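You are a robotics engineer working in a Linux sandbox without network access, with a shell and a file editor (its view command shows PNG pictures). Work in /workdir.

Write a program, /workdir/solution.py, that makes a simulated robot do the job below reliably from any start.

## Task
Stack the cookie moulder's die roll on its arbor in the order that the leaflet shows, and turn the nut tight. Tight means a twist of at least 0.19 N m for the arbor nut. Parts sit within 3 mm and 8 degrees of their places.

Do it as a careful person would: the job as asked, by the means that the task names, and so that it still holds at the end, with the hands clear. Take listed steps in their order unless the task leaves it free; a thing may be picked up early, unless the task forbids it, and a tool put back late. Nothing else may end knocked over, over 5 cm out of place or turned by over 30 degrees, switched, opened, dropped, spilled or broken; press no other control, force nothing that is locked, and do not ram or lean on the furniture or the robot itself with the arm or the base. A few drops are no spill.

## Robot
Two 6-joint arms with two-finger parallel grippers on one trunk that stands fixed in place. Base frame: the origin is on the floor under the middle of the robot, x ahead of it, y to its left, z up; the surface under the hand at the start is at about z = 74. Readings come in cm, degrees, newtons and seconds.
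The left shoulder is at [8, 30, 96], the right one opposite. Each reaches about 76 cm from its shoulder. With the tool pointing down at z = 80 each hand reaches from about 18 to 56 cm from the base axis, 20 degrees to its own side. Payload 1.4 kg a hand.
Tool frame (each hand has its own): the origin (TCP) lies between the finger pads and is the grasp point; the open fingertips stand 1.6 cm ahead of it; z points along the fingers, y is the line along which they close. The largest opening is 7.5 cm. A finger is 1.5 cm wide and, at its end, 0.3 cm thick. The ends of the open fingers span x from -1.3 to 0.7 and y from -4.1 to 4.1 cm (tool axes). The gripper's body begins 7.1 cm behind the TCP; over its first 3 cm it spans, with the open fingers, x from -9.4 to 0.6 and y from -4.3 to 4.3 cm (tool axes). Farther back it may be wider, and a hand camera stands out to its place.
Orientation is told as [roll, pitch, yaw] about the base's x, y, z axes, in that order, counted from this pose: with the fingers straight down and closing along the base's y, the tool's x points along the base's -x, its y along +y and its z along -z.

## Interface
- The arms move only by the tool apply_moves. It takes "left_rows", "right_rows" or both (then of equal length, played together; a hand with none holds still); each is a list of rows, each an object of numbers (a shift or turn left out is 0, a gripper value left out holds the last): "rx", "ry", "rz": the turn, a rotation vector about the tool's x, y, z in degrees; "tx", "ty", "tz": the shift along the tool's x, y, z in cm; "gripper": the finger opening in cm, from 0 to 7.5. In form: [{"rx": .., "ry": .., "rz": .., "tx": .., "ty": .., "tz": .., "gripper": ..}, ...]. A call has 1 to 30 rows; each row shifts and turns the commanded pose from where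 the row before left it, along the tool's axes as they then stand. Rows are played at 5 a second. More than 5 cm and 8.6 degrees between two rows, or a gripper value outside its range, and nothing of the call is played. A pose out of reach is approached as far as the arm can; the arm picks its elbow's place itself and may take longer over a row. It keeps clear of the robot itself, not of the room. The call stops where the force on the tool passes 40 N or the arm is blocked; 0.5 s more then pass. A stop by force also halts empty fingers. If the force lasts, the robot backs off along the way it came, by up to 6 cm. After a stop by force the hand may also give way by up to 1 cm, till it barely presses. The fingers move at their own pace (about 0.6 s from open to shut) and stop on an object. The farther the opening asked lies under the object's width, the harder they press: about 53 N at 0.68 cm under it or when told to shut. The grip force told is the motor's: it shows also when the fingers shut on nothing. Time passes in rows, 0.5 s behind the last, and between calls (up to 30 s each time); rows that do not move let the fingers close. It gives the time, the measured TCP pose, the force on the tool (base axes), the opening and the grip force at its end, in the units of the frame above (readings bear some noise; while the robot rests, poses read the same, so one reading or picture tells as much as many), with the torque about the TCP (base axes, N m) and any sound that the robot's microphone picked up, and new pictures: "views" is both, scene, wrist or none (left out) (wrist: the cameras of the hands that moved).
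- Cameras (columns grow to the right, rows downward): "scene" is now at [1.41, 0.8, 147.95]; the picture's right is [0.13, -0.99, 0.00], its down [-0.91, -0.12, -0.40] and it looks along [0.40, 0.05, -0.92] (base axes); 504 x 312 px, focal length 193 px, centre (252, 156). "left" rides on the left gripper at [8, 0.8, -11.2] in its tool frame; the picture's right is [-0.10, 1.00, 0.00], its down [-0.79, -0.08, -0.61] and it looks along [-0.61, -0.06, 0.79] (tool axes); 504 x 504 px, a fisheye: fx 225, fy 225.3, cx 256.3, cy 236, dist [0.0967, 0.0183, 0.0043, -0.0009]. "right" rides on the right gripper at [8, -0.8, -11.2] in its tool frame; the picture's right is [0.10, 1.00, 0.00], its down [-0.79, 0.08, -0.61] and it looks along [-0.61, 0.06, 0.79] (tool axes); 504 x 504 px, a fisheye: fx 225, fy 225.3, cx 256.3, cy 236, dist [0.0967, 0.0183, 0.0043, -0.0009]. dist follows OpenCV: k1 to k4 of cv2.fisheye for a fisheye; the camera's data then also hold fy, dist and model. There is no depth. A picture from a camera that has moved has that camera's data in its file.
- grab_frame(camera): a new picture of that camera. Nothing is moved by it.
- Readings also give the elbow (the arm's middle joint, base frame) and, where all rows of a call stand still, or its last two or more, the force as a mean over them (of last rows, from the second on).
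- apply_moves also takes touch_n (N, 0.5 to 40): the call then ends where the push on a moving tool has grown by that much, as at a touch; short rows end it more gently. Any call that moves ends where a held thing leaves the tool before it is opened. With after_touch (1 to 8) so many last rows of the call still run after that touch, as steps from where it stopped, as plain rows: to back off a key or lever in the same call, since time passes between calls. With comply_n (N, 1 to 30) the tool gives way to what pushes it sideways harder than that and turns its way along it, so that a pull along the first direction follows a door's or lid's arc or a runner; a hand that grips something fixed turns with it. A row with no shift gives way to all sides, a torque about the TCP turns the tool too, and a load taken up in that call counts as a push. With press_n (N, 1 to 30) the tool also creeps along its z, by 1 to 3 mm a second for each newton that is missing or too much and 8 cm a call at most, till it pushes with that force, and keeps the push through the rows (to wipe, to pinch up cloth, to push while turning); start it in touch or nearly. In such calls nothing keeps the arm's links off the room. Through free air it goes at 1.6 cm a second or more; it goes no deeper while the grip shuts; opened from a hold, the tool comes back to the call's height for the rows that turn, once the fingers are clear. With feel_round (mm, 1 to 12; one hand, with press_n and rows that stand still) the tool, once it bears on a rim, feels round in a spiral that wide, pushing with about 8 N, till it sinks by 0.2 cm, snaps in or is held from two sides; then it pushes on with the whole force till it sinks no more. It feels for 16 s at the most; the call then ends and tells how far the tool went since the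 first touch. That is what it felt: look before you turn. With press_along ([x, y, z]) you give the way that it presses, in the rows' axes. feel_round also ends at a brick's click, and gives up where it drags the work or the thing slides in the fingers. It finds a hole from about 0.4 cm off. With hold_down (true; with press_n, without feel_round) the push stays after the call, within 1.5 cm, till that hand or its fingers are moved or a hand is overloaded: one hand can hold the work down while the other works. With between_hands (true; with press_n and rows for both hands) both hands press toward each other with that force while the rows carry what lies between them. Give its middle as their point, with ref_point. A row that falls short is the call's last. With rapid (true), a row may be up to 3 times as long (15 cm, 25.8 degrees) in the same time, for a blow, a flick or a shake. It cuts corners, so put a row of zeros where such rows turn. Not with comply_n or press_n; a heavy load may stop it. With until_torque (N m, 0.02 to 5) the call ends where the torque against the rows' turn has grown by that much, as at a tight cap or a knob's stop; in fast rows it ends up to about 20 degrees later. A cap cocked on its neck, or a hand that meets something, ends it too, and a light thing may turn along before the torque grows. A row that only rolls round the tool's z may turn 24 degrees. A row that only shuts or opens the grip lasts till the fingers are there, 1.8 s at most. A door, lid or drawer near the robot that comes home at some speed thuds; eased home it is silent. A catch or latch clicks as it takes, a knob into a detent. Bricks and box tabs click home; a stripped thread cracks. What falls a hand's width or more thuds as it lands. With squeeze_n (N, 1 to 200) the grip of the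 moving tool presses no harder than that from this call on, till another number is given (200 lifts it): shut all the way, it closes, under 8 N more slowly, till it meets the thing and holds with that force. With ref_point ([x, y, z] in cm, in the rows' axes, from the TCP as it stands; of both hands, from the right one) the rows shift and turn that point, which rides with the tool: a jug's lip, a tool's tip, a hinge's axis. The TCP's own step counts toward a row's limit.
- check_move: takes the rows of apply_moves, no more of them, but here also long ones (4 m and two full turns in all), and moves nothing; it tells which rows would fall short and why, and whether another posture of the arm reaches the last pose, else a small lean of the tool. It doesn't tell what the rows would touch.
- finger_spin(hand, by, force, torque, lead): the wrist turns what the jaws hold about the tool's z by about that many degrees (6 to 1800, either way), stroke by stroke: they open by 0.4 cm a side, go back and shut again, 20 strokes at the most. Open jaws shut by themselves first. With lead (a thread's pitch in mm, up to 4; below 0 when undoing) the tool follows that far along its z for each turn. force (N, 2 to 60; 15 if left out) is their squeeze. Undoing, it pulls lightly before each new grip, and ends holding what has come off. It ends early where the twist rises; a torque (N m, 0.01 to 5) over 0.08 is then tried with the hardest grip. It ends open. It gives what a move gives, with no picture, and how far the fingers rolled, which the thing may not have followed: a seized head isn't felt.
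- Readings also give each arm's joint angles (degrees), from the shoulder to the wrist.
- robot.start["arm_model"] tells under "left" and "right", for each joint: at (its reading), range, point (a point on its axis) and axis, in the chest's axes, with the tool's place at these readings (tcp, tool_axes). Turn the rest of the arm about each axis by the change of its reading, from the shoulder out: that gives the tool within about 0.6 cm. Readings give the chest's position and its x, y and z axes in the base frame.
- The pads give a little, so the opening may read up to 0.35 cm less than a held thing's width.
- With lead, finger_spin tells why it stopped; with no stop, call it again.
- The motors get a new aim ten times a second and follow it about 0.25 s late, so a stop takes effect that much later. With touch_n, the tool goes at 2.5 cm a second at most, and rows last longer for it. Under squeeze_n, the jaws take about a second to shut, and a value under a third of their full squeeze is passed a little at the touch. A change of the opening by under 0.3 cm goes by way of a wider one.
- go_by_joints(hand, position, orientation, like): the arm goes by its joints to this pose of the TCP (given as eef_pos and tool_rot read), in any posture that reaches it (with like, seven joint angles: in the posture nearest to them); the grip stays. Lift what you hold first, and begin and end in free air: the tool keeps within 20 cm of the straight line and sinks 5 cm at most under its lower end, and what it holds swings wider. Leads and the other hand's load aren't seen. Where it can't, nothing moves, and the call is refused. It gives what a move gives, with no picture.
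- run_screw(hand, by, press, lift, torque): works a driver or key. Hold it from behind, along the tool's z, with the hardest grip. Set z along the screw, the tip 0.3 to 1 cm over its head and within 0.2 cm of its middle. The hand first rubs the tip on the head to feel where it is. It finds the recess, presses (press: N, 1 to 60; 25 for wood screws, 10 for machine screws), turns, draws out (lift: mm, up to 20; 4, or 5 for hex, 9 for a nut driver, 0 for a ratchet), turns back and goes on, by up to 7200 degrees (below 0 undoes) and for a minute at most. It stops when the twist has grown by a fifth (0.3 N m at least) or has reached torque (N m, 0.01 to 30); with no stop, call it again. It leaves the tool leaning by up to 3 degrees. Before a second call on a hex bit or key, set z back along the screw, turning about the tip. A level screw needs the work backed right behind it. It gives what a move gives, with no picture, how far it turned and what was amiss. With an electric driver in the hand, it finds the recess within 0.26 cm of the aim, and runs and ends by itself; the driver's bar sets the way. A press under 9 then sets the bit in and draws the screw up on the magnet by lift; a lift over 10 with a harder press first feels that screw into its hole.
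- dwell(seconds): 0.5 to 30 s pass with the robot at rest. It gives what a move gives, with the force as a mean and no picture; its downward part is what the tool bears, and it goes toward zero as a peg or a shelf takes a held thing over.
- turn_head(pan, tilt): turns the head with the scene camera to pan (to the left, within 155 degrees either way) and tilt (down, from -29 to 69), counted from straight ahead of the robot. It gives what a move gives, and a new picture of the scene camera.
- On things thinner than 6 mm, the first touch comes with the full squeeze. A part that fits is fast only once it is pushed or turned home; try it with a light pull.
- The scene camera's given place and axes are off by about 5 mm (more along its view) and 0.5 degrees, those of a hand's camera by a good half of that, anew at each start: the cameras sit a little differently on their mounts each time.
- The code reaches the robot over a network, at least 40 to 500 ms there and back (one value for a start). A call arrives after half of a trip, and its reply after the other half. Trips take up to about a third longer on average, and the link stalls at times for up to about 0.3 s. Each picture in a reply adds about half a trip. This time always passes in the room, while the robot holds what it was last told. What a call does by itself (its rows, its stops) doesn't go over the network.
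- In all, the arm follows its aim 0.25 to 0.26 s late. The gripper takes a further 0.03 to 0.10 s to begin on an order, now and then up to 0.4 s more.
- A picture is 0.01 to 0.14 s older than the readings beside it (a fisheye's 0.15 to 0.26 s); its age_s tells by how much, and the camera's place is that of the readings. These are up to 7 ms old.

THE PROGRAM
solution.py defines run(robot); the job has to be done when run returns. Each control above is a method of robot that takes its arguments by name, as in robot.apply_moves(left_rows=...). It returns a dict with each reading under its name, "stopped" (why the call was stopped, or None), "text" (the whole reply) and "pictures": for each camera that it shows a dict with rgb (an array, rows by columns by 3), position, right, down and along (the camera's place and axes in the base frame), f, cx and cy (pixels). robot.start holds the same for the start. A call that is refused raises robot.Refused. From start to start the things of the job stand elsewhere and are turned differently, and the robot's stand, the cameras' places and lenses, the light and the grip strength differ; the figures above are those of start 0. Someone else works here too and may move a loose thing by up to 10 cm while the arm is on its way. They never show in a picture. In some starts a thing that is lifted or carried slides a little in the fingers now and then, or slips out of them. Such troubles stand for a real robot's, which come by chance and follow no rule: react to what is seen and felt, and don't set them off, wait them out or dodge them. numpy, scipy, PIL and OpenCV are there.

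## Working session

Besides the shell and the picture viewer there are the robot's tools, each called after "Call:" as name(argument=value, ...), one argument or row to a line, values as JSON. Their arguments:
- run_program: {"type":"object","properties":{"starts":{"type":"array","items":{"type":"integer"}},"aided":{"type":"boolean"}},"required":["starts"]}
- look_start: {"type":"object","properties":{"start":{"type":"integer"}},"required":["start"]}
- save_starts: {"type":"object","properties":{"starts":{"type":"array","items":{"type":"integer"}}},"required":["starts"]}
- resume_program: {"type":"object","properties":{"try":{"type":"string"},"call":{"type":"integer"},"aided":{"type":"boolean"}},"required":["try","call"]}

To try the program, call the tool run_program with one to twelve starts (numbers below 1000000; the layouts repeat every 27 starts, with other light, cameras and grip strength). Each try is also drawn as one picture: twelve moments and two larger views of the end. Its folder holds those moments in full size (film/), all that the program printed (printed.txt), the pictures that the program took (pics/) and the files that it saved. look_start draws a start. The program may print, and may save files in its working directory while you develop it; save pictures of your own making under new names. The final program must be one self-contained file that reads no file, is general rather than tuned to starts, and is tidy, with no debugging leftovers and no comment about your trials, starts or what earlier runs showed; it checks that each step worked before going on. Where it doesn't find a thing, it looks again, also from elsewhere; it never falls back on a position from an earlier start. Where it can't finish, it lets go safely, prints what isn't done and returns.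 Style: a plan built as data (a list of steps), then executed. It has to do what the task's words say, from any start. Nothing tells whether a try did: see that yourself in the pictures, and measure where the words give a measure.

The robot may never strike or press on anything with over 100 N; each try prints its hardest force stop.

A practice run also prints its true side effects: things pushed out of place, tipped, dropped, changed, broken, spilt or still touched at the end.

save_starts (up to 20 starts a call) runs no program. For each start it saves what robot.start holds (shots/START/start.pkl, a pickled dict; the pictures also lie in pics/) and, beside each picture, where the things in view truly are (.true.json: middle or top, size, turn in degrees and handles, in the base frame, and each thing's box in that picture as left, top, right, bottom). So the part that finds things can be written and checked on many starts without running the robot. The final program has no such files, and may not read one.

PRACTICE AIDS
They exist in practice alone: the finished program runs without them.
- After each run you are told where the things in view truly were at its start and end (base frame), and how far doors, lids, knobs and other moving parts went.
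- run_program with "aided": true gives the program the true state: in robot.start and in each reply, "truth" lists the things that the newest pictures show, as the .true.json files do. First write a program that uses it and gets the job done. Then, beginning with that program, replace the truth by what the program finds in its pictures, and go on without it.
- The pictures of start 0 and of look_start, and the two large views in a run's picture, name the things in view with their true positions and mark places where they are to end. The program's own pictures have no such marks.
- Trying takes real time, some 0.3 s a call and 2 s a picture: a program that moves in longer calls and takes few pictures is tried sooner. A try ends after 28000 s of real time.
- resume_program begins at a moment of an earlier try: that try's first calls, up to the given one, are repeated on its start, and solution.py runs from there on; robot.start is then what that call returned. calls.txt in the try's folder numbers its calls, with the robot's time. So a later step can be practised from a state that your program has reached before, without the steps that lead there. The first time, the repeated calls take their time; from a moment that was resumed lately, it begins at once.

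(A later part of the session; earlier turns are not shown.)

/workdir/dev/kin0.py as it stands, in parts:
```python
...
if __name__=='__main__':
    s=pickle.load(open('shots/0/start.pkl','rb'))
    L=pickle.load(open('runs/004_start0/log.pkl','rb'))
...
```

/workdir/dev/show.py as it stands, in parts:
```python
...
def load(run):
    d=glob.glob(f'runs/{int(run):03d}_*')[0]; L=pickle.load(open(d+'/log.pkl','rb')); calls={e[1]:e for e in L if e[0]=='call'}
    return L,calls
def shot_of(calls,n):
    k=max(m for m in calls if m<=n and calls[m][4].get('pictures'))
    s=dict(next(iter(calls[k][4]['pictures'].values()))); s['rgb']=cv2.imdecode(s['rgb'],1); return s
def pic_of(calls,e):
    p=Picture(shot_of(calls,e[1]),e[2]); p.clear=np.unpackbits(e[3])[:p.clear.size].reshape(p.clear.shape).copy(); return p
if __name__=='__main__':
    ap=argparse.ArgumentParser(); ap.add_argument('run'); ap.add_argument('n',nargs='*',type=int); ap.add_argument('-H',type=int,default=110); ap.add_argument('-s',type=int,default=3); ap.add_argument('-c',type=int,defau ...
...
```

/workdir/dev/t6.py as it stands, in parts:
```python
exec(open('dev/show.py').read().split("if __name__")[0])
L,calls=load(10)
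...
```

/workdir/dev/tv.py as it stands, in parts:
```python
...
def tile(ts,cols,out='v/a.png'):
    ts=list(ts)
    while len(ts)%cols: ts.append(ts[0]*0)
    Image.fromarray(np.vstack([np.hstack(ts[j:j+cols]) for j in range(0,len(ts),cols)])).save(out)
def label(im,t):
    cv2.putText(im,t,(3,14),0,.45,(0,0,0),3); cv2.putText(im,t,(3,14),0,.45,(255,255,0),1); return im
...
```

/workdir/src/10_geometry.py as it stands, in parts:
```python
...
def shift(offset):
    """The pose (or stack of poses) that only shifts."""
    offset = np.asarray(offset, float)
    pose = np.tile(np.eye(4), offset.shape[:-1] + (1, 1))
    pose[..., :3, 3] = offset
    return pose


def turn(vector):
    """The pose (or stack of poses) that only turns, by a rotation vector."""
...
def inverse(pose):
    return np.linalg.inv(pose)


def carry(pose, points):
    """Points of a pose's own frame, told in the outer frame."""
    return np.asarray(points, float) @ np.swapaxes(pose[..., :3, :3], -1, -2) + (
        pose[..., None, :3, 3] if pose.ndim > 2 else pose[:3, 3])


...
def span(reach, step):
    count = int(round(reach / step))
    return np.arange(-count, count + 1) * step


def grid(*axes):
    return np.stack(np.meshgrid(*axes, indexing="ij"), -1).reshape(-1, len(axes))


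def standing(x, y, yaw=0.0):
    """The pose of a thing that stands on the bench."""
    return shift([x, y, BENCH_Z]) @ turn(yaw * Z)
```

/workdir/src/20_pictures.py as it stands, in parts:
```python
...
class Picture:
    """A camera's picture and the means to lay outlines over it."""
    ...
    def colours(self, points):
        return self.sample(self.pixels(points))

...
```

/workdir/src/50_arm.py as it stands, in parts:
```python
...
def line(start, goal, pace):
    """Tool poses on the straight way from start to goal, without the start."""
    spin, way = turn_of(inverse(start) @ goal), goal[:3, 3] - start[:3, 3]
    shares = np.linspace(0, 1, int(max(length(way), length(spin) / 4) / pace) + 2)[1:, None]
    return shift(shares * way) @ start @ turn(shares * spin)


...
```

Call:
run_program(
  starts=[1,2,3,4,5,6,7,8,9,10,20,24],
  aided=true,
)

```text
start 1: the program ran to its end; ended at 13 s after 5 calls; force stops 0; side effects: none; picture: runs/011_start1/film.png
truly, at the start (base frame, cm): drive gear middle [36.9, 5.5, 74.8], turned -56.0 degrees; spacer middle [26.2, 3.5, 74.6], turned 146.0 degrees; blue die ring middle [57.6, 24.4, 75.5], turned 99.0 degrees; spacer middle [50.9, -9.2, 74.6], turned 36.0 degrees; white die ring middle [31.6, 14.8, 75.5], turned -174.0 degrees; spacer middle [34.5, -17.0, 74.6], turned -76.0 degrees; green die ring middle [41.6, 16.8, 75.5], turned 64.0 degrees; end collar middle [33.1, -5.3, 74.7], turned -86.0 degrees; arbor nut middle [27.9, -14.0, 75.0], turned -111.0 degrees; jam cookie middle [38.7, 36.1, 75.8], turned -78.0 degrees; jam cookie middle [44.8, 36.1, 75.8], turned -39.0 degrees; striped cookie middle [32.1, 36.1, 75.9], turned 115.0 degrees; striped cookie middle [51.4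, 36.2, 75.9], turned 71.0 degrees; cocoa cookie middle [38.6, 43.2, 75.8], turned -169.0 degrees; cocoa cookie middle [45.2, 43.3, 75.8], turned 31.0 degrees; cocoa cookie middle [31.9, 43.1, 75.8], turned -147.0 degrees
truly, at the end (base frame, cm): drive gear middle [36.9, 5.5, 74.8], turned -56.0 degrees; spacer middle [26.2, 3.5, 74.6], turned 146.0 degrees; blue die ring middle [57.6, 24.4, 75.5], turned 99.0 degrees; spacer middle [50.9, -9.2, 74.6], turned 36.0 degrees; white die ring middle [31.6, 14.8, 75.5], turned -174.0 degrees; spacer middle [34.5, -17.0, 74.6], turned -76.0 degrees; green die ring middle [41.6, 16.8, 75.5], turned 64.0 degrees; end collar middle [33.1, -5.3, 74.7], turned -86.0 degrees; arbor nut middle [27.9, -14.0, 75.0], turned -111.0 degrees; cocoa cookie middle [31.9, 43.1, 75.8], turned -147.0 degrees; cocoa cookie middle [31.9, 50.1, 75.8], turned 87.0 degrees; striped cookie middle [32.1, 36.1, 75.9], turned 115.0 degrees; cocoa cookie middle [38.6, 43.2, 75.8], turned -169.0 degrees; jam cookie middle [38.5, 50.2, 75.8], turned 31.0 degrees; stop pin middle [51.0, 58.2, 84.8], turned 180.0 degrees; jam cookie middle [38.7, 36.1, 75.8], turned -78.0 degrees

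start 2: the program ran to its end; ended at 12 s after 5 calls; force stops 0; side effects: none; picture: runs/011_start2/film.png
truly, at the start (base frame, cm): drive gear middle [40.7, 18.4, 74.8], turned -166.0 degrees; spacer middle [42.0, -4.6, 74.6], turned 30.0 degrees; blue die ring middle [51.9, 18.5, 75.5], turned 131.0 degrees; spacer middle [34.3, -13.5, 74.6], turned 0.0 degrees; white die ring middle [31.7, 9.9, 75.5], turned 85.0 degrees; spacer middle [55.9, -13.8, 74.6], turned 179.0 degrees; green die ring middle [43.2, 27.7, 75.5], turned 77.0 degrees; end collar middle [31.0, -1.5, 74.7], turned -29.0 degrees; arbor nut middle [27.5, -9.2, 75.0], turned 18.0 degrees; jam cookie middle [38.7, 41.1, 75.8], turned -78.0 degrees; jam cookie middle [44.8, 41.1, 75.8], turned -39.0 degrees; striped cookie middle [32.1, 41.1, 75.9], turned 115.0 degrees; striped cookie middle [51.4, 41.2, 75.9], turned 71.0 degrees; cocoa cookie middle [38.6, 48.2, 75.8], turned -169.0 degrees; cocoa cookie middle [45.2, 48.3, 75.8], turned 31.0 degrees; cocoa cookie middle [31.9, 48.1, 75.8], turned -147.0 degrees
truly, at the end (base frame, cm): drive gear middle [40.7, 18.4, 74.8], turned -166.0 degrees; spacer middle [42.0, -4.6, 74.6], turned 30.0 degrees; blue die ring middle [51.9, 18.5, 75.5], turned 131.0 degrees; spacer middle [34.3, -13.5, 74.6], turned 0.0 degrees; white die ring middle [31.7, 9.9, 75.5], turned 85.0 degrees; spacer middle [55.9, -13.8, 74.6], turned 179.0 degrees; green die ring middle [43.2, 27.7, 75.5], turned 77.0 degrees; end collar middle [31.0, -1.5, 74.7], turned -29.0 degrees; arbor nut middle [27.5, -9.2, 75.0], turned 18.0 degrees; cocoa cookie middle [31.9, 48.1, 75.8], turned -147.0 degrees; striped cookie middle [32.1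, 41.1, 75.9], turned 115.0 degrees; cocoa cookie middle [31.9, 55.1, 75.8], turned 87.0 degrees; cocoa cookie middle [38.6, 48.2, 75.8], turned -169.0 degrees; jam cookie middle [38.7, 41.1, 75.8], turned -78.0 degrees; jam cookie middle [38.5, 55.2, 75.8], turned 31.0 degrees; jam cookie middle [44.8, 41.1, 75.8], turned -39.0 degrees

start 3: the program ran to its end; ended at 14 s after 5 calls; force stops 0; side effects: none; picture: runs/011_start3/film.png
truly, at the start (base frame, cm): drive gear middle [32.2, 29.1, 74.8], turned -90.0 degrees; spacer middle [26.4, -2.0, 74.6], turned -4.0 degrees; blue die ring middle [50.3, 15.1, 75.5], turned 26.0 degrees; spacer middle [48.5, -6.2, 74.6], turned 127.0 degrees; white die ring middle [30.6, 14.5, 75.5], turned 35.0 degrees; spacer middle [52.9, -15.4, 74.6], turned -104.0 degrees; green die ring middle [40.6, 14.7, 75.5], turned 141.0 degrees; end collar middle [30.9, -14.6, 74.7], turned 66.0 degrees; arbor nut middle [38.0, -1.2, 75.0], turned 76.0 degrees; jam cookie middle [38.7, 41.1, 75.8], turned -78.0 degrees; jam cookie middle [44.8, 41.1, 75.8], turned -39.0 degrees; striped cookie middle [32.1, 41.1, 75.9], turned 115.0 degrees; striped cookie middle [51.4, 41.2, 75.9], turned 71.0 degrees; cocoa cookie middle [38.6, 48.2, 75.8], turned -169.0 degrees; cocoa cookie middle [45.2, 48.3, 75.8], turned 31.0 degrees; cookie board middle [45.0, 48.2, 74.5], turned -90.0 degrees
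truly, at the end (base frame, cm): drive gear middle [32.2, 29.1, 74.8], turned -90.0 degrees; spacer middle [26.4, -2.0, 74.6], turned -4.0 degrees; blue die ring middle [50.3, 15.1, 75.5], turned 26.0 degrees; spacer middle [48.5, -6.2, 74.6], turned 127.0 degrees; white die ring middle [30.6, 14.5, 75.5], turned 35.0 degrees; spacer middle [52.9, -15.4, 74.6], turned -104.0 degrees; green die ring middle [40.6, 14.7, 75.5], turned 141.0 degrees; end collar middle [30.9, -14.6, 74.7], turned 66.0 degrees; arbor nut middle [38.0, -1.2, 75.0], turned 76.0 degrees; striped cookie middle [32.1, 41.1, 75.9], turned 115.0 degrees; cocoa cookie middle [31.9, 48.1, 75.8], turned -147.0 degrees; cocoa cookie middle [31.9, 55.1, 75.8], turned 87.0 degrees; jam cookie middle [38.7, 41.1, 75.8], turned -78.0 degrees; cocoa cookie middle [38.6, 48.2, 75.8], turned -169.0 degrees; jam cookie middle [38.5, 55.2, 75.8], turned 31.0 degrees; jam cookie middle [44.8, 41.1, 75.8], turned -39.0 degrees

start 4: the program ran to its end; ended at 11 s after 5 calls; force stops 0; side effects: none; picture: runs/011_start4/film.png
truly, at the start (base frame, cm): drive gear middle [32.7, 10.5, 74.8], turned 2.0 degrees; spacer middle [55.6, -6.5, 74.6], turned -4.0 degrees; blue die ring middle [47.5, 15.1, 75.5], turned -118.0 degrees; spacer middle [40.9, 6.9, 74.6], turned 11.0 degrees; white die ring middle [52.8, 6.1, 75.5], turned -104.0 degrees; spacer middle [44.1, -15.4, 74.6], turned -112.0 degrees; green die ring middle [31.2, -4.2, 75.5], turned 114.0 degrees; end collar middle [40.3, -1.3, 74.7], turned -26.0 degrees; arbor nut middle [31.0, -16.1, 75.0], turned -129.0 degrees; jam cookie middle [38.7, 31.1, 75.8], turned -78.0 degrees; jam cookie middle [44.8, 31.1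, 75.8], turned -39.0 degrees; striped cookie middle [32.1, 31.1, 75.9], turned 115.0 degrees; cocoa cookie middle [38.6, 38.2, 75.8], turned -169.0 degrees; cocoa cookie middle [45.2, 38.3, 75.8], turned 31.0 degrees; cookie board middle [45.0, 38.2, 74.5], turned -90.0 degrees; cocoa cookie middle [31.9, 38.1, 75.8], turned -147.0 degrees
truly, at the end (base frame, cm): drive gear middle [32.7, 10.5, 74.8], turned 2.0 degrees; spacer middle [55.6, -6.5, 74.6], turned -4.0 degrees; blue die ring middle [47.5, 15.1, 75.5], turned -118.0 degrees; spacer middle [40.9, 6.9, 74.6], turned 11.0 degrees; white die ring middle [52.8, 6.1, 75.5], turned -104.0 degrees; spacer middle [44.1, -15.4, 74.6], turned -112.0 degrees; green die ring middle [31.2, -4.2, 75.5], turned 114.0 degrees; end collar middle [40.3, -1.3, 74.7], turned -26.0 degrees; arbor nut middle [31.0, -16.1, 75.0], turned -129.0 degrees; cocoa cookie middle [31.9, 45.1, 75.8], turned 87.0 degrees; cocoa cookie middle [31.9, 38.1, 75.8], turned -147.0 degrees; stop pin middle [51.0, 53.2, 84.8], turned 180.0 degrees; jam cookie middle [38.5, 45.2, 75.8], turned 31.0 degrees; cocoa cookie middle [38.6, 38.2, 75.8], turned -169.0 degrees; striped cookie middle [32.1, 31.1, 75.9], turned 115.0 degrees; jam cookie middle [38.7, 31.1, 75.8], turned -78.0 degrees

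start 5: the program ran to its end; ended at 14 s after 5 calls; force stops 0; side effects: none; picture: runs/011_start5/film.png
truly, at the start (base frame, cm): drive gear middle [42.3, 0.5, 74.8], turned 145.0 degrees; spacer middle [34.4, -14.2, 74.6], turned 170.0 degrees; blue die ring middle [51.4, 15.9, 75.5], turned 150.0 degrees; spacer middle [43.4, 22.3, 74.6], turned -74.0 degrees; white die ring middle [37.7, 13.7, 75.5], turned 174.0 degrees; spacer middle [57.9, -18.9, 74.6], turned -88.0 degrees; green die ring middle [33.5, 2.3, 75.5], turned 110.0 degrees; end collar middle [44.1, -9.3, 74.7], turned 180.0 degrees; arbor nut middle [59.2, -3.9, 75.0], turned 117.0 degrees; striped cookie middle [37.1, 36.1, 75.9], turned 115.0 degrees; jam cookie middle [43.7, 36.1, 75.8], turned -78.0 degrees; jam cookie middle [49.8, 36.1, 75.8], turned -39.0 degrees; cocoa cookie middle [36.9, 43.1, 75.8], turned -147.0 degrees; cocoa cookie middle [43.6, 43.2, 75.8], turned -169.0 degrees; cocoa cookie middle [50.2, 43.3, 75.8], turned 31.0 degrees; striped cookie middle [56.4, 36.2, 75.9], turned 71.0 degrees
truly, at the end (base frame, cm): drive gear middle [42.3, 0.5, 74.8], turned 145.0 degrees; spacer middle [34.4, -14.2, 74.6], turned 170.0 degrees; blue die ring middle [51.4, 15.9, 75.5], turned 150.0 degrees; spacer middle [43.4, 22.3, 74.6], turned -74.0 degrees; white die ring middle [37.7, 13.7, 75.5], turned 174.0 degrees; spacer middle [57.9, -18.9, 74.6], turned -88.0 degrees; green die ring middle [33.5, 2.3, 75.5], turned 110.0 degrees; end collar middle [44.1, -9.3, 74.7], turned 180.0 degrees; arbor nut middle [59.2, -3.9, 75.0], turned 117.0 degrees; cocoa cookie middle [36.9, 43.1, 75.8], turned -147.0 degrees; cocoa cookie middle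 [36.9, 50.1, 75.8], turned 87.0 degrees; striped cookie middle [37.1, 36.1, 75.9], turned 115.0 degrees; cocoa cookie middle [43.6, 43.2, 75.8], turned -169.0 degrees; jam cookie middle [43.5, 50.2, 75.8], turned 31.0 degrees; jam cookie middle [43.7, 36.1, 75.8], turned -78.0 degrees; stop pin middle [56.0, 58.2, 84.8], turned 180.0 degrees

start 6: the program ran to its end; ended at 14 s after 5 calls; force stops 0; side effects: none; picture: runs/011_start6/film.png
truly, at the start (base frame, cm): drive gear middle [32.4, -1.8, 74.8], turned 16.0 degrees; spacer middle [52.5, -17.6, 74.6], turned 152.0 degrees; blue die ring middle [57.3, 17.9, 75.5], turned 64.0 degrees; spacer middle [40.5, -12.8, 74.6], turned -152.0 degrees; white die ring middle [47.9, 26.3, 75.5], turned -83.0 degrees; spacer middle [59.6, 2.8, 74.6], turned -128.0 degrees; green die ring middle [40.5, -0.3, 75.5], turned 180.0 degrees; end collar middle [54.1, -8.7, 74.7], turned -75.0 degrees; arbor nut middle [45.5, 13.9, 75.0], turned -34.0 degrees; striped cookie middle [37.1, 36.1, 75.9], turned 115.0 degrees; jam cookie middle [43.7, 36.1, 75.8], turned -78.0 degrees; jam cookie middle [49.8, 36.1, 75.8], turned -39.0 degrees; cocoa cookie middle [36.9, 43.1, 75.8], turned -147.0 degrees; cocoa cookie middle [43.6, 43.2, 75.8], turned -169.0 degrees; cocoa cookie middle [50.2, 43.3, 75.8], turned 31.0 degrees; striped cookie middle [56.4, 36.2, 75.9], turned 71.0 degrees
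truly, at the end (base frame, cm): drive gear middle [32.4, -1.8, 74.8], turned 16.0 degrees; spacer middle [52.5, -17.6, 74.6], turned 152.0 degrees; blue die ring middle [57.3, 17.9, 75.5], turned 64.0 degrees; spacer middle [40.5, -12.8, 74.6], turned -152.0 degrees; white die ring middle [47.9, 26.3, 75.5], turned -83.0 degrees; spacer middle [59.6, 2.8, 74.6], turned -128.0 degrees; green die ring middle [40.5, -0.3, 75.5], turned 180.0 degrees; end collar middle [54.1, -8.7, 74.7], turned -75.0 degrees; arbor nut middle [45.5, 13.9, 75.0], turned -34.0 degrees; cocoa cookie middle [36.9, 43.1, 75.8], turned -147.0 degrees; cocoa cookie middle [36.9, 50.1, 75.8], turned 87.0 degrees; striped cookie middle [37.1, 36.1, 75.9], turned 115.0 degrees; cocoa cookie middle [43.6, 43.2, 75.8], turned -169.0 degrees; jam cookie middle [43.5, 50.2, 75.8], turned 31.0 degrees; jam cookie middle [43.7, 36.1, 75.8], turned -78.0 degrees; stop pin middle [56.0, 58.2, 84.8], turned 180.0 degrees

start 7: the program ran to its end; ended at 13 s after 5 calls; force stops 0; side effects: none; picture: runs/011_start7/film.png
truly, at the start (base frame, cm): drive gear middle [39.2, 12.1, 74.8], turned 98.0 degrees; spacer middle [43.2, -14.6, 74.6], turned -178.0 degrees; blue die ring middle [33.1, -4.6, 75.5], turned 40.0 degrees; spacer middle [35.4, -21.6, 74.6], turned -67.0 degrees; white die ring middle [51.5, 14.6, 75.5], turned 116.0 degrees; spacer middle [55.8, -25.8, 74.6], turned 98.0 degrees; green die ring middle [38.7, 20.9, 75.5], turned -175.0 degrees; end collar middle [46.7, -21.4, 74.7], turned -105.0 degrees; arbor nut middle [27.7, -14.3, 75.0], turned -7.0 degrees; jam cookie middle [38.7, 31.1, 75.8], turned -78.0 degrees; jam cookie middle [44.8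, 31.1, 75.8], turned -39.0 degrees; striped cookie middle [32.1, 31.1, 75.9], turned 115.0 degrees; cocoa cookie middle [38.6, 38.2, 75.8], turned -169.0 degrees; cocoa cookie middle [45.2, 38.3, 75.8], turned 31.0 degrees; cookie board middle [45.0, 38.2, 74.5], turned -90.0 degrees; cocoa cookie middle [31.9, 38.1, 75.8], turned -147.0 degrees
truly, at the end (base frame, cm): drive gear middle [39.2, 12.1, 74.8], turned 98.0 degrees; spacer middle [43.2, -14.6, 74.6], turned -178.0 degrees; blue die ring middle [33.1, -4.6, 75.5], turned 40.0 degrees; spacer middle [35.4, -21.6, 74.6], turned -67.0 degrees; white die ring middle [51.5, 14.6, 75.5], turned 116.0 degrees; spacer middle [55.8, -25.8, 74.6], turned 98.0 degrees; green die ring middle [38.7, 20.9, 75.5], turned -175.0 degrees; end collar middle [46.7, -21.4, 74.7], turned -105.0 degrees; arbor nut middle [27.7, -14.3, 75.0], turned -7.0 degrees; cocoa cookie middle [31.9, 45.1, 75.8], turned 87.0 degrees; cocoa cookie middle [31.9, 38.1, 75.8], turned -147.0 degrees; stop pin middle [51.0, 53.2, 84.8], turned 180.0 degrees; jam cookie middle [38.5, 45.2, 75.8], turned 31.0 degrees; cocoa cookie middle [38.6, 38.2, 75.8], turned -169.0 degrees; striped cookie middle [32.1, 31.1, 75.9], turned 115.0 degrees; jam cookie middle [38.7, 31.1, 75.8], turned -78.0 degrees

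start 8: the program ran to its end; ended at 13 s after 5 calls; force stops 0; side effects: none; picture: runs/011_start8/film.png
truly, at the start (base frame, cm): drive gear middle [31.8, -12.7, 74.8], turned -38.0 degrees; spacer middle [30.5, -20.5, 74.6], turned 88.0 degrees; blue die ring middle [55.5, 21.4, 75.5], turned -8.0 degrees; spacer middle [41.2, -13.7, 74.6], turned 179.0 degrees; white die ring middle [32.7, 14.9, 75.5], turned -138.0 degrees; spacer middle [57.0, -5.8, 74.6], turned -91.0 degrees; green die ring middle [35.2, 3.6, 75.5], turned -23.0 degrees; end collar middle [26.7, 0.6, 74.7], turned 109.0 degrees; arbor nut middle [51.4, -15.3, 75.0], turned -162.0 degrees; jam cookie middle [38.7, 36.1, 75.8], turned -78.0 degrees; jam cookie middle [44.8, 36.1, 75.8], turned -39.0 degrees; striped cookie middle [32.1, 36.1, 75.9], turned 115.0 degrees; striped cookie middle [51.4, 36.2, 75.9], turned 71.0 degrees; cocoa cookie middle [38.6, 43.2, 75.8], turned -169.0 degrees; cocoa cookie middle [45.2, 43.3, 75.8], turned 31.0 degrees; cookie board middle [45.0, 43.2, 74.5], turned -90.0 degrees
truly, at the end (base frame, cm): drive gear middle [31.8, -12.7, 74.8], turned -38.0 degrees; spacer middle [30.5, -20.5, 74.6], turned 88.0 degrees; blue die ring middle [55.5, 21.4, 75.5], turned -8.0 degrees; spacer middle [41.2, -13.7, 74.6], turned 179.0 degrees; white die ring middle [32.7, 14.9, 75.5], turned -138.0 degrees; spacer middle [57.0, -5.8, 74.6], turned -91.0 degrees; green die ring middle [35.2, 3.6, 75.5], turned -23.0 degrees; end collar middle [26.7, 0.6, 74.7], turned 109.0 degrees; arbor nut middle [51.4, -15.3, 75.0], turned -162.0 degrees; cocoa cookie middle [31.9, 43.1, 75.8], turned -147.0 degrees; cocoa cookie middle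 [31.9, 50.1, 75.8], turned 87.0 degrees; striped cookie middle [32.1, 36.1, 75.9], turned 115.0 degrees; cocoa cookie middle [38.6, 43.2, 75.8], turned -169.0 degrees; jam cookie middle [38.5, 50.2, 75.8], turned 31.0 degrees; jam cookie middle [38.7, 36.1, 75.8], turned -78.0 degrees; stop pin middle [51.0, 58.2, 84.8], turned 180.0 degrees

start 9: the program ran to its end; ended at 12 s after 5 calls; force stops 0; side effects: none; picture: runs/011_start9/film.png
truly, at the start (base frame, cm): drive gear middle [29.6, -4.5, 74.8], turned 101.0 degrees; spacer middle [36.7, -13.6, 74.6], turned 139.0 degrees; blue die ring middle [29.2, 21.6, 75.5], turned -6.0 degrees; spacer middle [49.5, 13.3, 74.6], turned 102.0 degrees; white die ring middle [44.3, 25.9, 75.5], turned 26.0 degrees; spacer middle [49.7, -6.3, 74.6], turned 174.0 degrees; green die ring middle [30.2, 7.1, 75.5], turned -18.0 degrees; end collar middle [42.0, -4.0, 74.7], turned 117.0 degrees; arbor nut middle [37.7, 11.0, 75.0], turned 161.0 degrees; jam cookie middle [38.7, 41.1, 75.8], turned -78.0 degrees; jam cookie middle [44.8, 41.1, 75.8], turned -39.0 degrees; striped cookie middle [32.1, 41.1, 75.9], turned 115.0 degrees; striped cookie middle [51.4, 41.2, 75.9], turned 71.0 degrees; cocoa cookie middle [38.6, 48.2, 75.8], turned -169.0 degrees; cocoa cookie middle [45.2, 48.3, 75.8], turned 31.0 degrees; cookie board middle [45.0, 48.2, 74.5], turned -90.0 degrees
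truly, at the end (base frame, cm): drive gear middle [29.6, -4.5, 74.8], turned 101.0 degrees; spacer middle [36.7, -13.6, 74.6], turned 139.0 degrees; blue die ring middle [29.2, 21.6, 75.5], turned -6.0 degrees; spacer middle [49.5, 13.3, 74.6], turned 102.0 degrees; white die ring middle [44.3, 25.9, 75.5], turned 26.0 degrees; spacer middle [49.7, -6.3, 74.6], turned 174.0 degrees; green die ring middle [30.2, 7.1, 75.5], turned -18.0 degrees; end collar middle [42.0, -4.0, 74.7], turned 117.0 degrees; arbor nut middle [37.7, 11.0, 75.0], turned 161.0 degrees; striped cookie middle [32.1, 41.1, 75.9], turned 115.0 degrees; cocoa cookie middle [31.9, 48.1, 75.8], turned -147.0 degrees; jam cookie middle [38.7, 41.1, 75.8], turned -78.0 degrees; cocoa cookie middle [38.6, 48.2, 75.8], turned -169.0 degrees; cocoa cookie middle [31.9, 55.1, 75.8], turned 87.0 degrees; jam cookie middle [38.5, 55.2, 75.8], turned 31.0 degrees; jam cookie middle [44.8, 41.1, 75.8], turned -39.0 degrees

start 10: the program ran to its end; ended at 10 s after 5 calls; force stops 0; side effects: none; picture: runs/011_start10/film.png
truly, at the start (base frame, cm): drive gear middle [35.4, 29.8, 74.8], turned -35.0 degrees; spacer middle [38.7, -7.4, 74.6], turned -108.0 degrees; blue die ring middle [51.2, 30.2, 75.5], turned -119.0 degrees; spacer middle [31.3, -9.8, 74.6], turned 60.0 degrees; white die ring middle [56.1, 17.5, 75.5], turned -17.0 degrees; spacer middle [56.2, 2.1, 74.6], turned -34.0 degrees; green die ring middle [43.1, 17.1, 75.5], turned -6.0 degrees; end collar middle [48.0, -7.7, 74.7], turned -151.0 degrees; arbor nut middle [55.1, 10.2, 75.0], turned -160.0 degrees; jam cookie middle [38.7, 41.1, 75.8], turned -78.0 degrees; jam cookie middle [44.8,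 41.1, 75.8], turned -39.0 degrees; striped cookie middle [32.1, 41.1, 75.9], turned 115.0 degrees; striped cookie middle [51.4, 41.2, 75.9], turned 71.0 degrees; cocoa cookie middle [38.6, 48.2, 75.8], turned -169.0 degrees; cocoa cookie middle [45.2, 48.3, 75.8], turned 31.0 degrees; cocoa cookie middle [31.9, 48.1, 75.8], turned -147.0 degrees
truly, at the end (base frame, cm): drive gear middle [35.4, 29.8, 74.8], turned -35.0 degrees; spacer middle [38.7, -7.4, 74.6], turned -108.0 degrees; blue die ring middle [51.2, 30.2, 75.5], turned -119.0 degrees; spacer middle [31.3, -9.8, 74.6], turned 60.0 degrees; white die ring middle [56.1, 17.5, 75.5], turned -17.0 degrees; spacer middle [56.2, 2.1, 74.6], turned -34.0 degrees; green die ring middle [43.1, 17.1, 75.5], turned -6.0 degrees; end collar middle [48.0, -7.7, 74.7], turned -151.0 degrees; arbor nut middle [55.1, 10.2, 75.0], turned -160.0 degrees; striped cookie middle [32.1, 41.1, 75.9], turned 115.0 degrees; cocoa cookie middle [31.9, 48.1, 75.8], turned -147.0 degrees; cocoa cookie middle [31.9, 55.1, 75.8], turned 87.0 degrees; jam cookie middle [38.7, 41.1, 75.8], turned -78.0 degrees; cocoa cookie middle [38.6, 48.2, 75.8], turned -169.0 degrees; jam cookie middle [38.5, 55.2, 75.8], turned 31.0 degrees; jam cookie middle [44.8, 41.1, 75.8], turned -39.0 degrees

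start 20: the program ran to its end; ended at 15 s after 5 calls; force stops 0; side effects: none; picture: runs/011_start20/film.png
truly, at the start (base frame, cm): drive gear middle [41.7, -21.8, 74.8], turned -64.0 degrees; spacer middle [32.9, -25.5, 74.6], turned 15.0 degrees; blue die ring middle [67.4, -16.0, 75.5], turned 32.0 degrees; spacer middle [35.0, -36.0, 74.6], turned -123.0 degrees; white die ring middle [54.9, -26.0, 75.5], turned 142.0 degrees; spacer middle [29.1, -32.1, 74.6], turned -117.0 degrees; green die ring middle [59.2, -8.4, 75.5], turned 87.0 degrees; end collar middle [44.8, -11.7, 74.7], turned -144.0 degrees; arbor nut middle [46.3, -38.8, 75.0], turned -117.0 degrees; leaflet middle [59.0, -46.2, 87.3], turned -135.0 degrees; cocoa cookie middle [63.7, 11.4, 75.8], turned 168.0 degrees; striped cookie middle [58.8, 6.4, 75.9], turned 70.0 degrees; cocoa cookie middle [68.6, 16.4, 75.8], turned 42.0 degrees; cocoa cookie middle [68.5, 6.8, 75.8], turned 146.0 degrees; jam cookie middle [63.5, 1.7, 75.8], turned -123.0 degrees; jam cookie middle [73.3, 11.8, 75.8], turned -14.0 degrees
truly, at the end (base frame, cm): drive gear middle [41.7, -21.8, 74.8], turned -64.0 degrees; spacer middle [32.9, -25.5, 74.6], turned 15.0 degrees; blue die ring middle [67.4, -16.0, 75.5], turned 32.0 degrees; spacer middle [35.0, -36.0, 74.6], turned -123.0 degrees; white die ring middle [54.9, -26.0, 75.5], turned 142.0 degrees; spacer middle [29.1, -32.1, 74.6], turned -117.0 degrees; green die ring middle [59.2, -8.4, 75.5], turned 87.0 degrees; end collar middle [44.8, -11.7, 74.7], turned -144.0 degrees; arbor nut middle [46.3, -38.8, 75.0], turned -117.0 degrees; leaflet middle [59.0, -46.2, 87.3], turned -135.0 degrees

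start 24: the program ran to its end; ended at 13 s after 5 calls; force stops 0; side effects: none; picture: runs/011_start24/film.png
truly, at the start (base frame, cm): drive gear middle [46.0, -9.7, 74.8], turned 44.0 degrees; spacer middle [54.9, -29.6, 74.6], turned 77.0 degrees; blue die ring middle [67.7, -17.3, 75.5], turned -175.0 degrees; spacer middle [54.2, -18.4, 74.6], turned -110.0 degrees; white die ring middle [47.4, -35.9, 75.5], turned -176.0 degrees; spacer middle [36.5, -37.1, 74.6], turned -12.0 degrees; green die ring middle [55.0, -3.1, 75.5], turned -91.0 degrees; end collar middle [29.2, -21.7, 74.7], turned 87.0 degrees; arbor nut middle [38.4, -20.9, 75.0], turned -133.0 degrees; leaflet middle [58.3, -47.2, 87.3], turned -136.0 degrees; cocoa cookie middle [63.7, 11.4, 75.8], turned 168.0 degrees; striped cookie middle [58.8, 6.4, 75.9], turned 70.0 degrees; cocoa cookie middle [68.6, 16.4, 75.8], turned 42.0 degrees; cocoa cookie middle [68.5, 6.8, 75.8], turned 146.0 degrees; jam cookie middle [63.5, 1.7, 75.8], turned -123.0 degrees; jam cookie middle [73.3, 11.8, 75.8], turned -14.0 degrees
truly, at the end (base frame, cm): drive gear middle [46.0, -9.7, 74.8], turned 44.0 degrees; spacer middle [54.9, -29.6, 74.6], turned 77.0 degrees; blue die ring middle [67.7, -17.3, 75.5], turned -175.0 degrees; spacer middle [54.2, -18.4, 74.6], turned -110.0 degrees; white die ring middle [47.4, -35.9, 75.5], turned -176.0 degrees; spacer middle [36.5, -37.1, 74.6], turned -12.0 degrees; green die ring middle [55.0, -3.1, 75.5], turned -91.0 degrees; end collar middle [29.2, -21.7, 74.7], turned 87.0 degrees; arbor nut middle [38.4, -20.9, 75.0], turned -133.0 degrees; leaflet middle [58.3, -47.2, 87.3], turned -136.0 degrees
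```

```bash
cd /workdir; for d in runs/011*; do echo $d $(stat -c '%y' $d/solution.py $d/printed.txt $d/log.pkl| cut -c12-19); done; ls runs/011_start1/pics
```

```text
runs/011_start1 23:25:20 23:25:21 23:25:33
runs/011_start10 23:23:58 23:23:58 23:24:10
runs/011_start2 23:23:58 23:23:59 23:24:12
runs/011_start20 23:25:17 23:25:18 23:25:33
runs/011_start24 23:24:33 23:24:34 23:24:49
runs/011_start3 23:23:58 23:23:59 23:24:13
runs/011_start4 23:24:32 23:24:33 23:24:45
runs/011_start5 23:24:40 23:24:40 23:24:54
runs/011_start6 23:23:54 23:23:55 23:24:11
runs/011_start7 23:25:14 23:25:15 23:25:28
runs/011_start8 23:25:14 23:25:15 23:25:29
runs/011_start9 23:24:41 23:24:42 23:24:54
000_left.json
000_left.png
000_right.json
000_right.png
000_scene.json
000_scene.png
006_scene.json
006_scene.png
```

```bash
cd /workdir; cat > dev/t7.py <<'EOF'
exec(open('dev/show.py').read().split("if __name__")[0])
def head(i):
    L=pickle.load(open(f'runs/011_start{i}/log.pkl','rb')); calls={e[1]:e for e in L if e[0]=='call'}; return shot_of(calls,99)
if __name__=='__main__':
    tiles=[]
    for i in (1,3,5,10,20,24):
        p=Picture(head(i)); g=grid(55-span(36,.15),-span(38,.15)+(0 if i<20 else -20),[74.6]).reshape(481,-1,3)
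        tiles.append(label(np.ascontiguousarray(np.clip(p.colours(g),0,255).astype(np.uint8)),str(i)))
    tile(tiles,3)
EOF
python3 dev/t7.py
```

```text
(no output)
```

View /workdir/v/a.png

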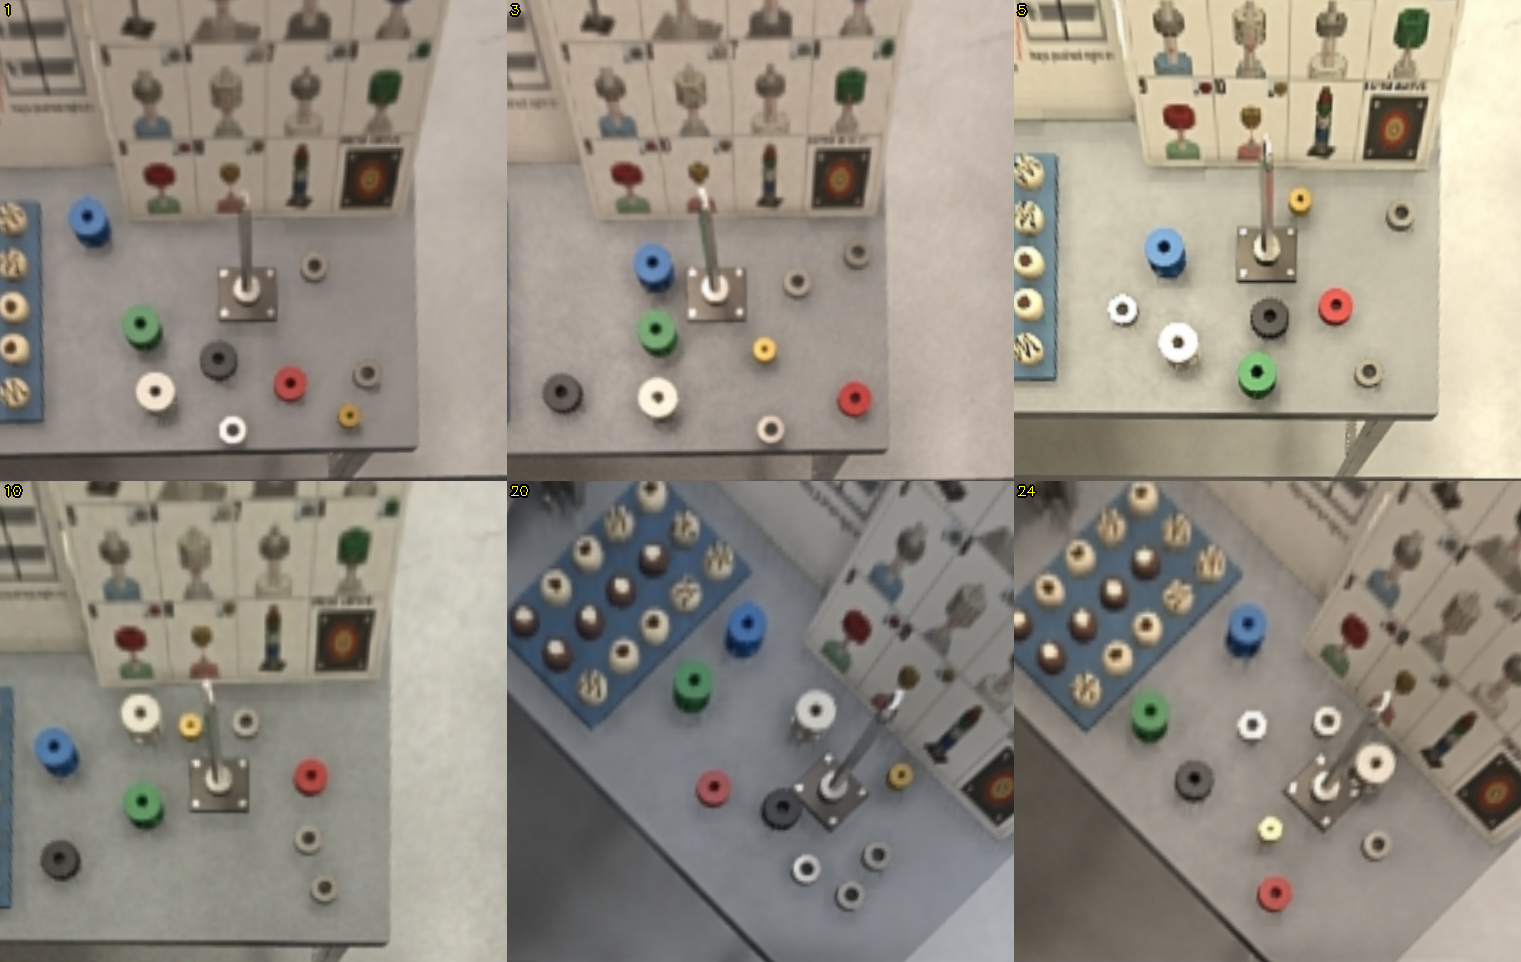

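```bash
cd /workdir; cat > dev/t8.py <<'EOF'
exec(open('dev/t7.py').read().split("if __name__=='__main__':\n    tiles")[0])
L,calls=load(8); e=[e for e in L if e[0]=='arbor'][0]; p=pic_of(calls,e); print(e[1])
p.pose=e[5]@inverse(e[6][0])@p.pose
tiles=[]
for pic,mid,yaw in((p,(71.2,-16.7),1),(Picture(head(24)),(58.3,-47.2),-46),(Picture(pickle.load(open('shots/0/start.pkl','rb'))['pictures']['scene']),(71.2,-16.7),1),(Picture(head(20)),(59,-46.2),-45)):
    T=standing(*mid,yaw)@shift(-9.65*X)@turn(20*Y)
    g=grid([0],-span(25,1/15),14-span(17,1/15)).reshape(751,511,3).transpose(1,0,2)
    im=np.ascontiguousarray(np.clip(pic.colours(carry(T,g))*1.2,0,255).astype(np.uint8))
    for y in range(-20,21,5): cv2.putText(im,str(y),(375-y*15-5,505),0,.4,(255,0,255)); cv2.line(im,(375-y*15,470),(375-y*15,490),(255,0,255))
    for z in range(0,31,5): cv2.putText(im,str(z),(0,255+(14-z)*15),0,.4,(255,0,255)); cv2.line(im,(20,255+(14-z)*15),(45,255+(14-z)*15),(255,0,255))
    tiles.append(im)
tile(tiles,2)
EOF
python3 dev/t8.py
```

```text
5
```

View /workdir/v/a.png

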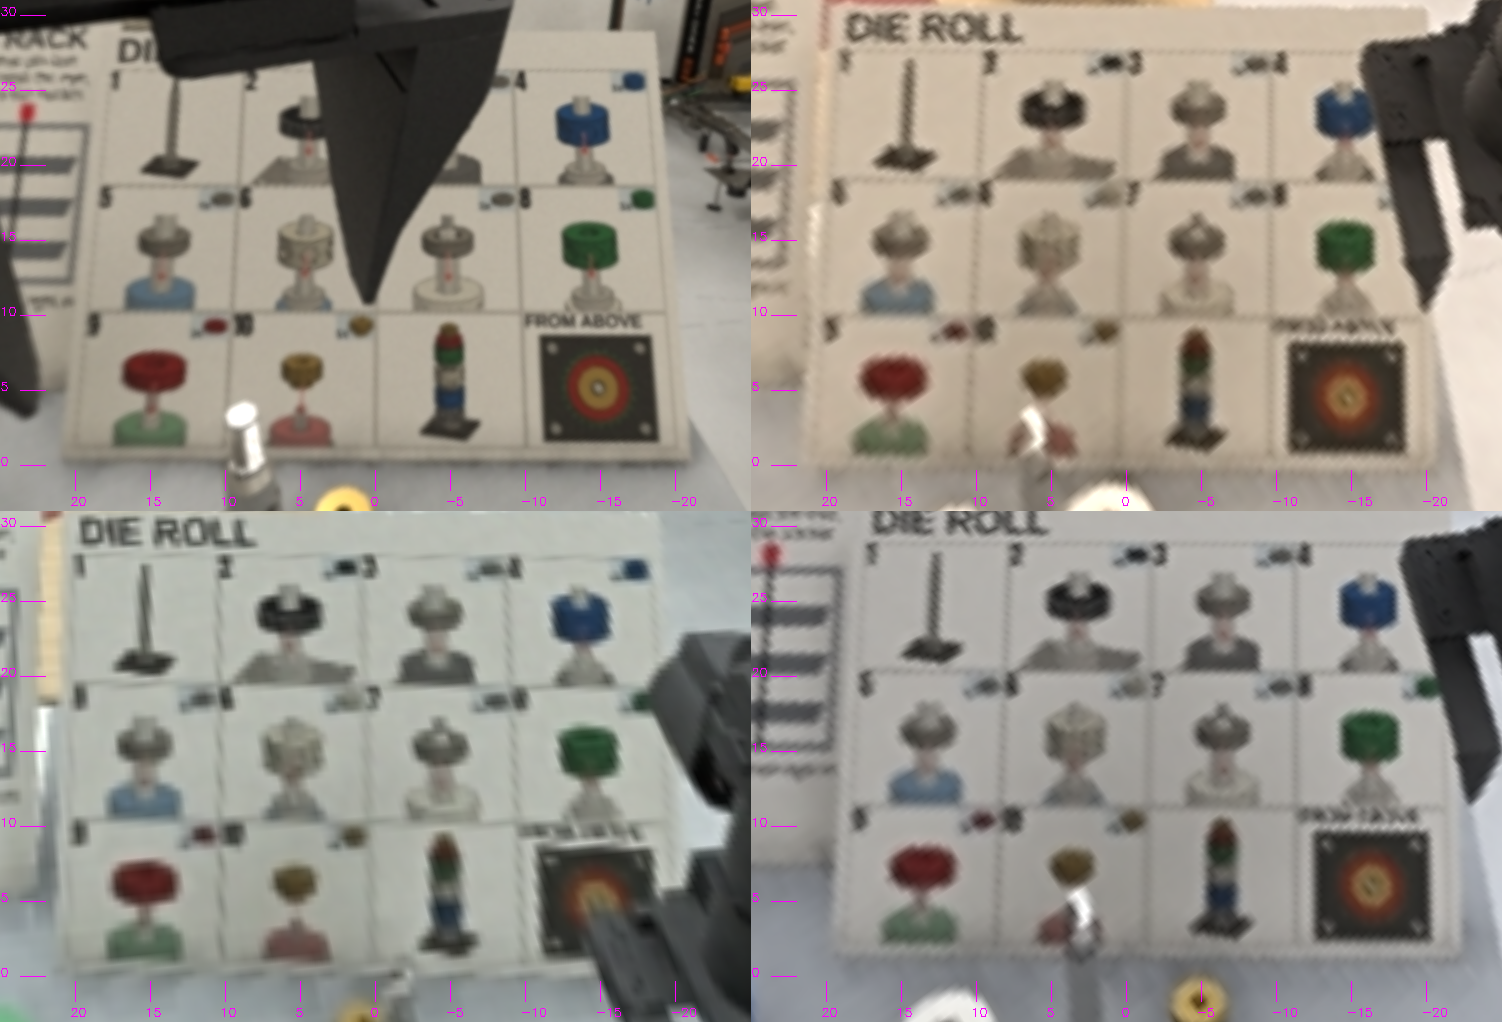

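```bash
cd /workdir; sed -i 's/turn(20\*Y)/turn(35*Y)/; s/14-span(17/16-span(17/; s/(14-z)/(16-z)/g' dev/t8.py; python3 dev/t8.py
```

```text
5
```

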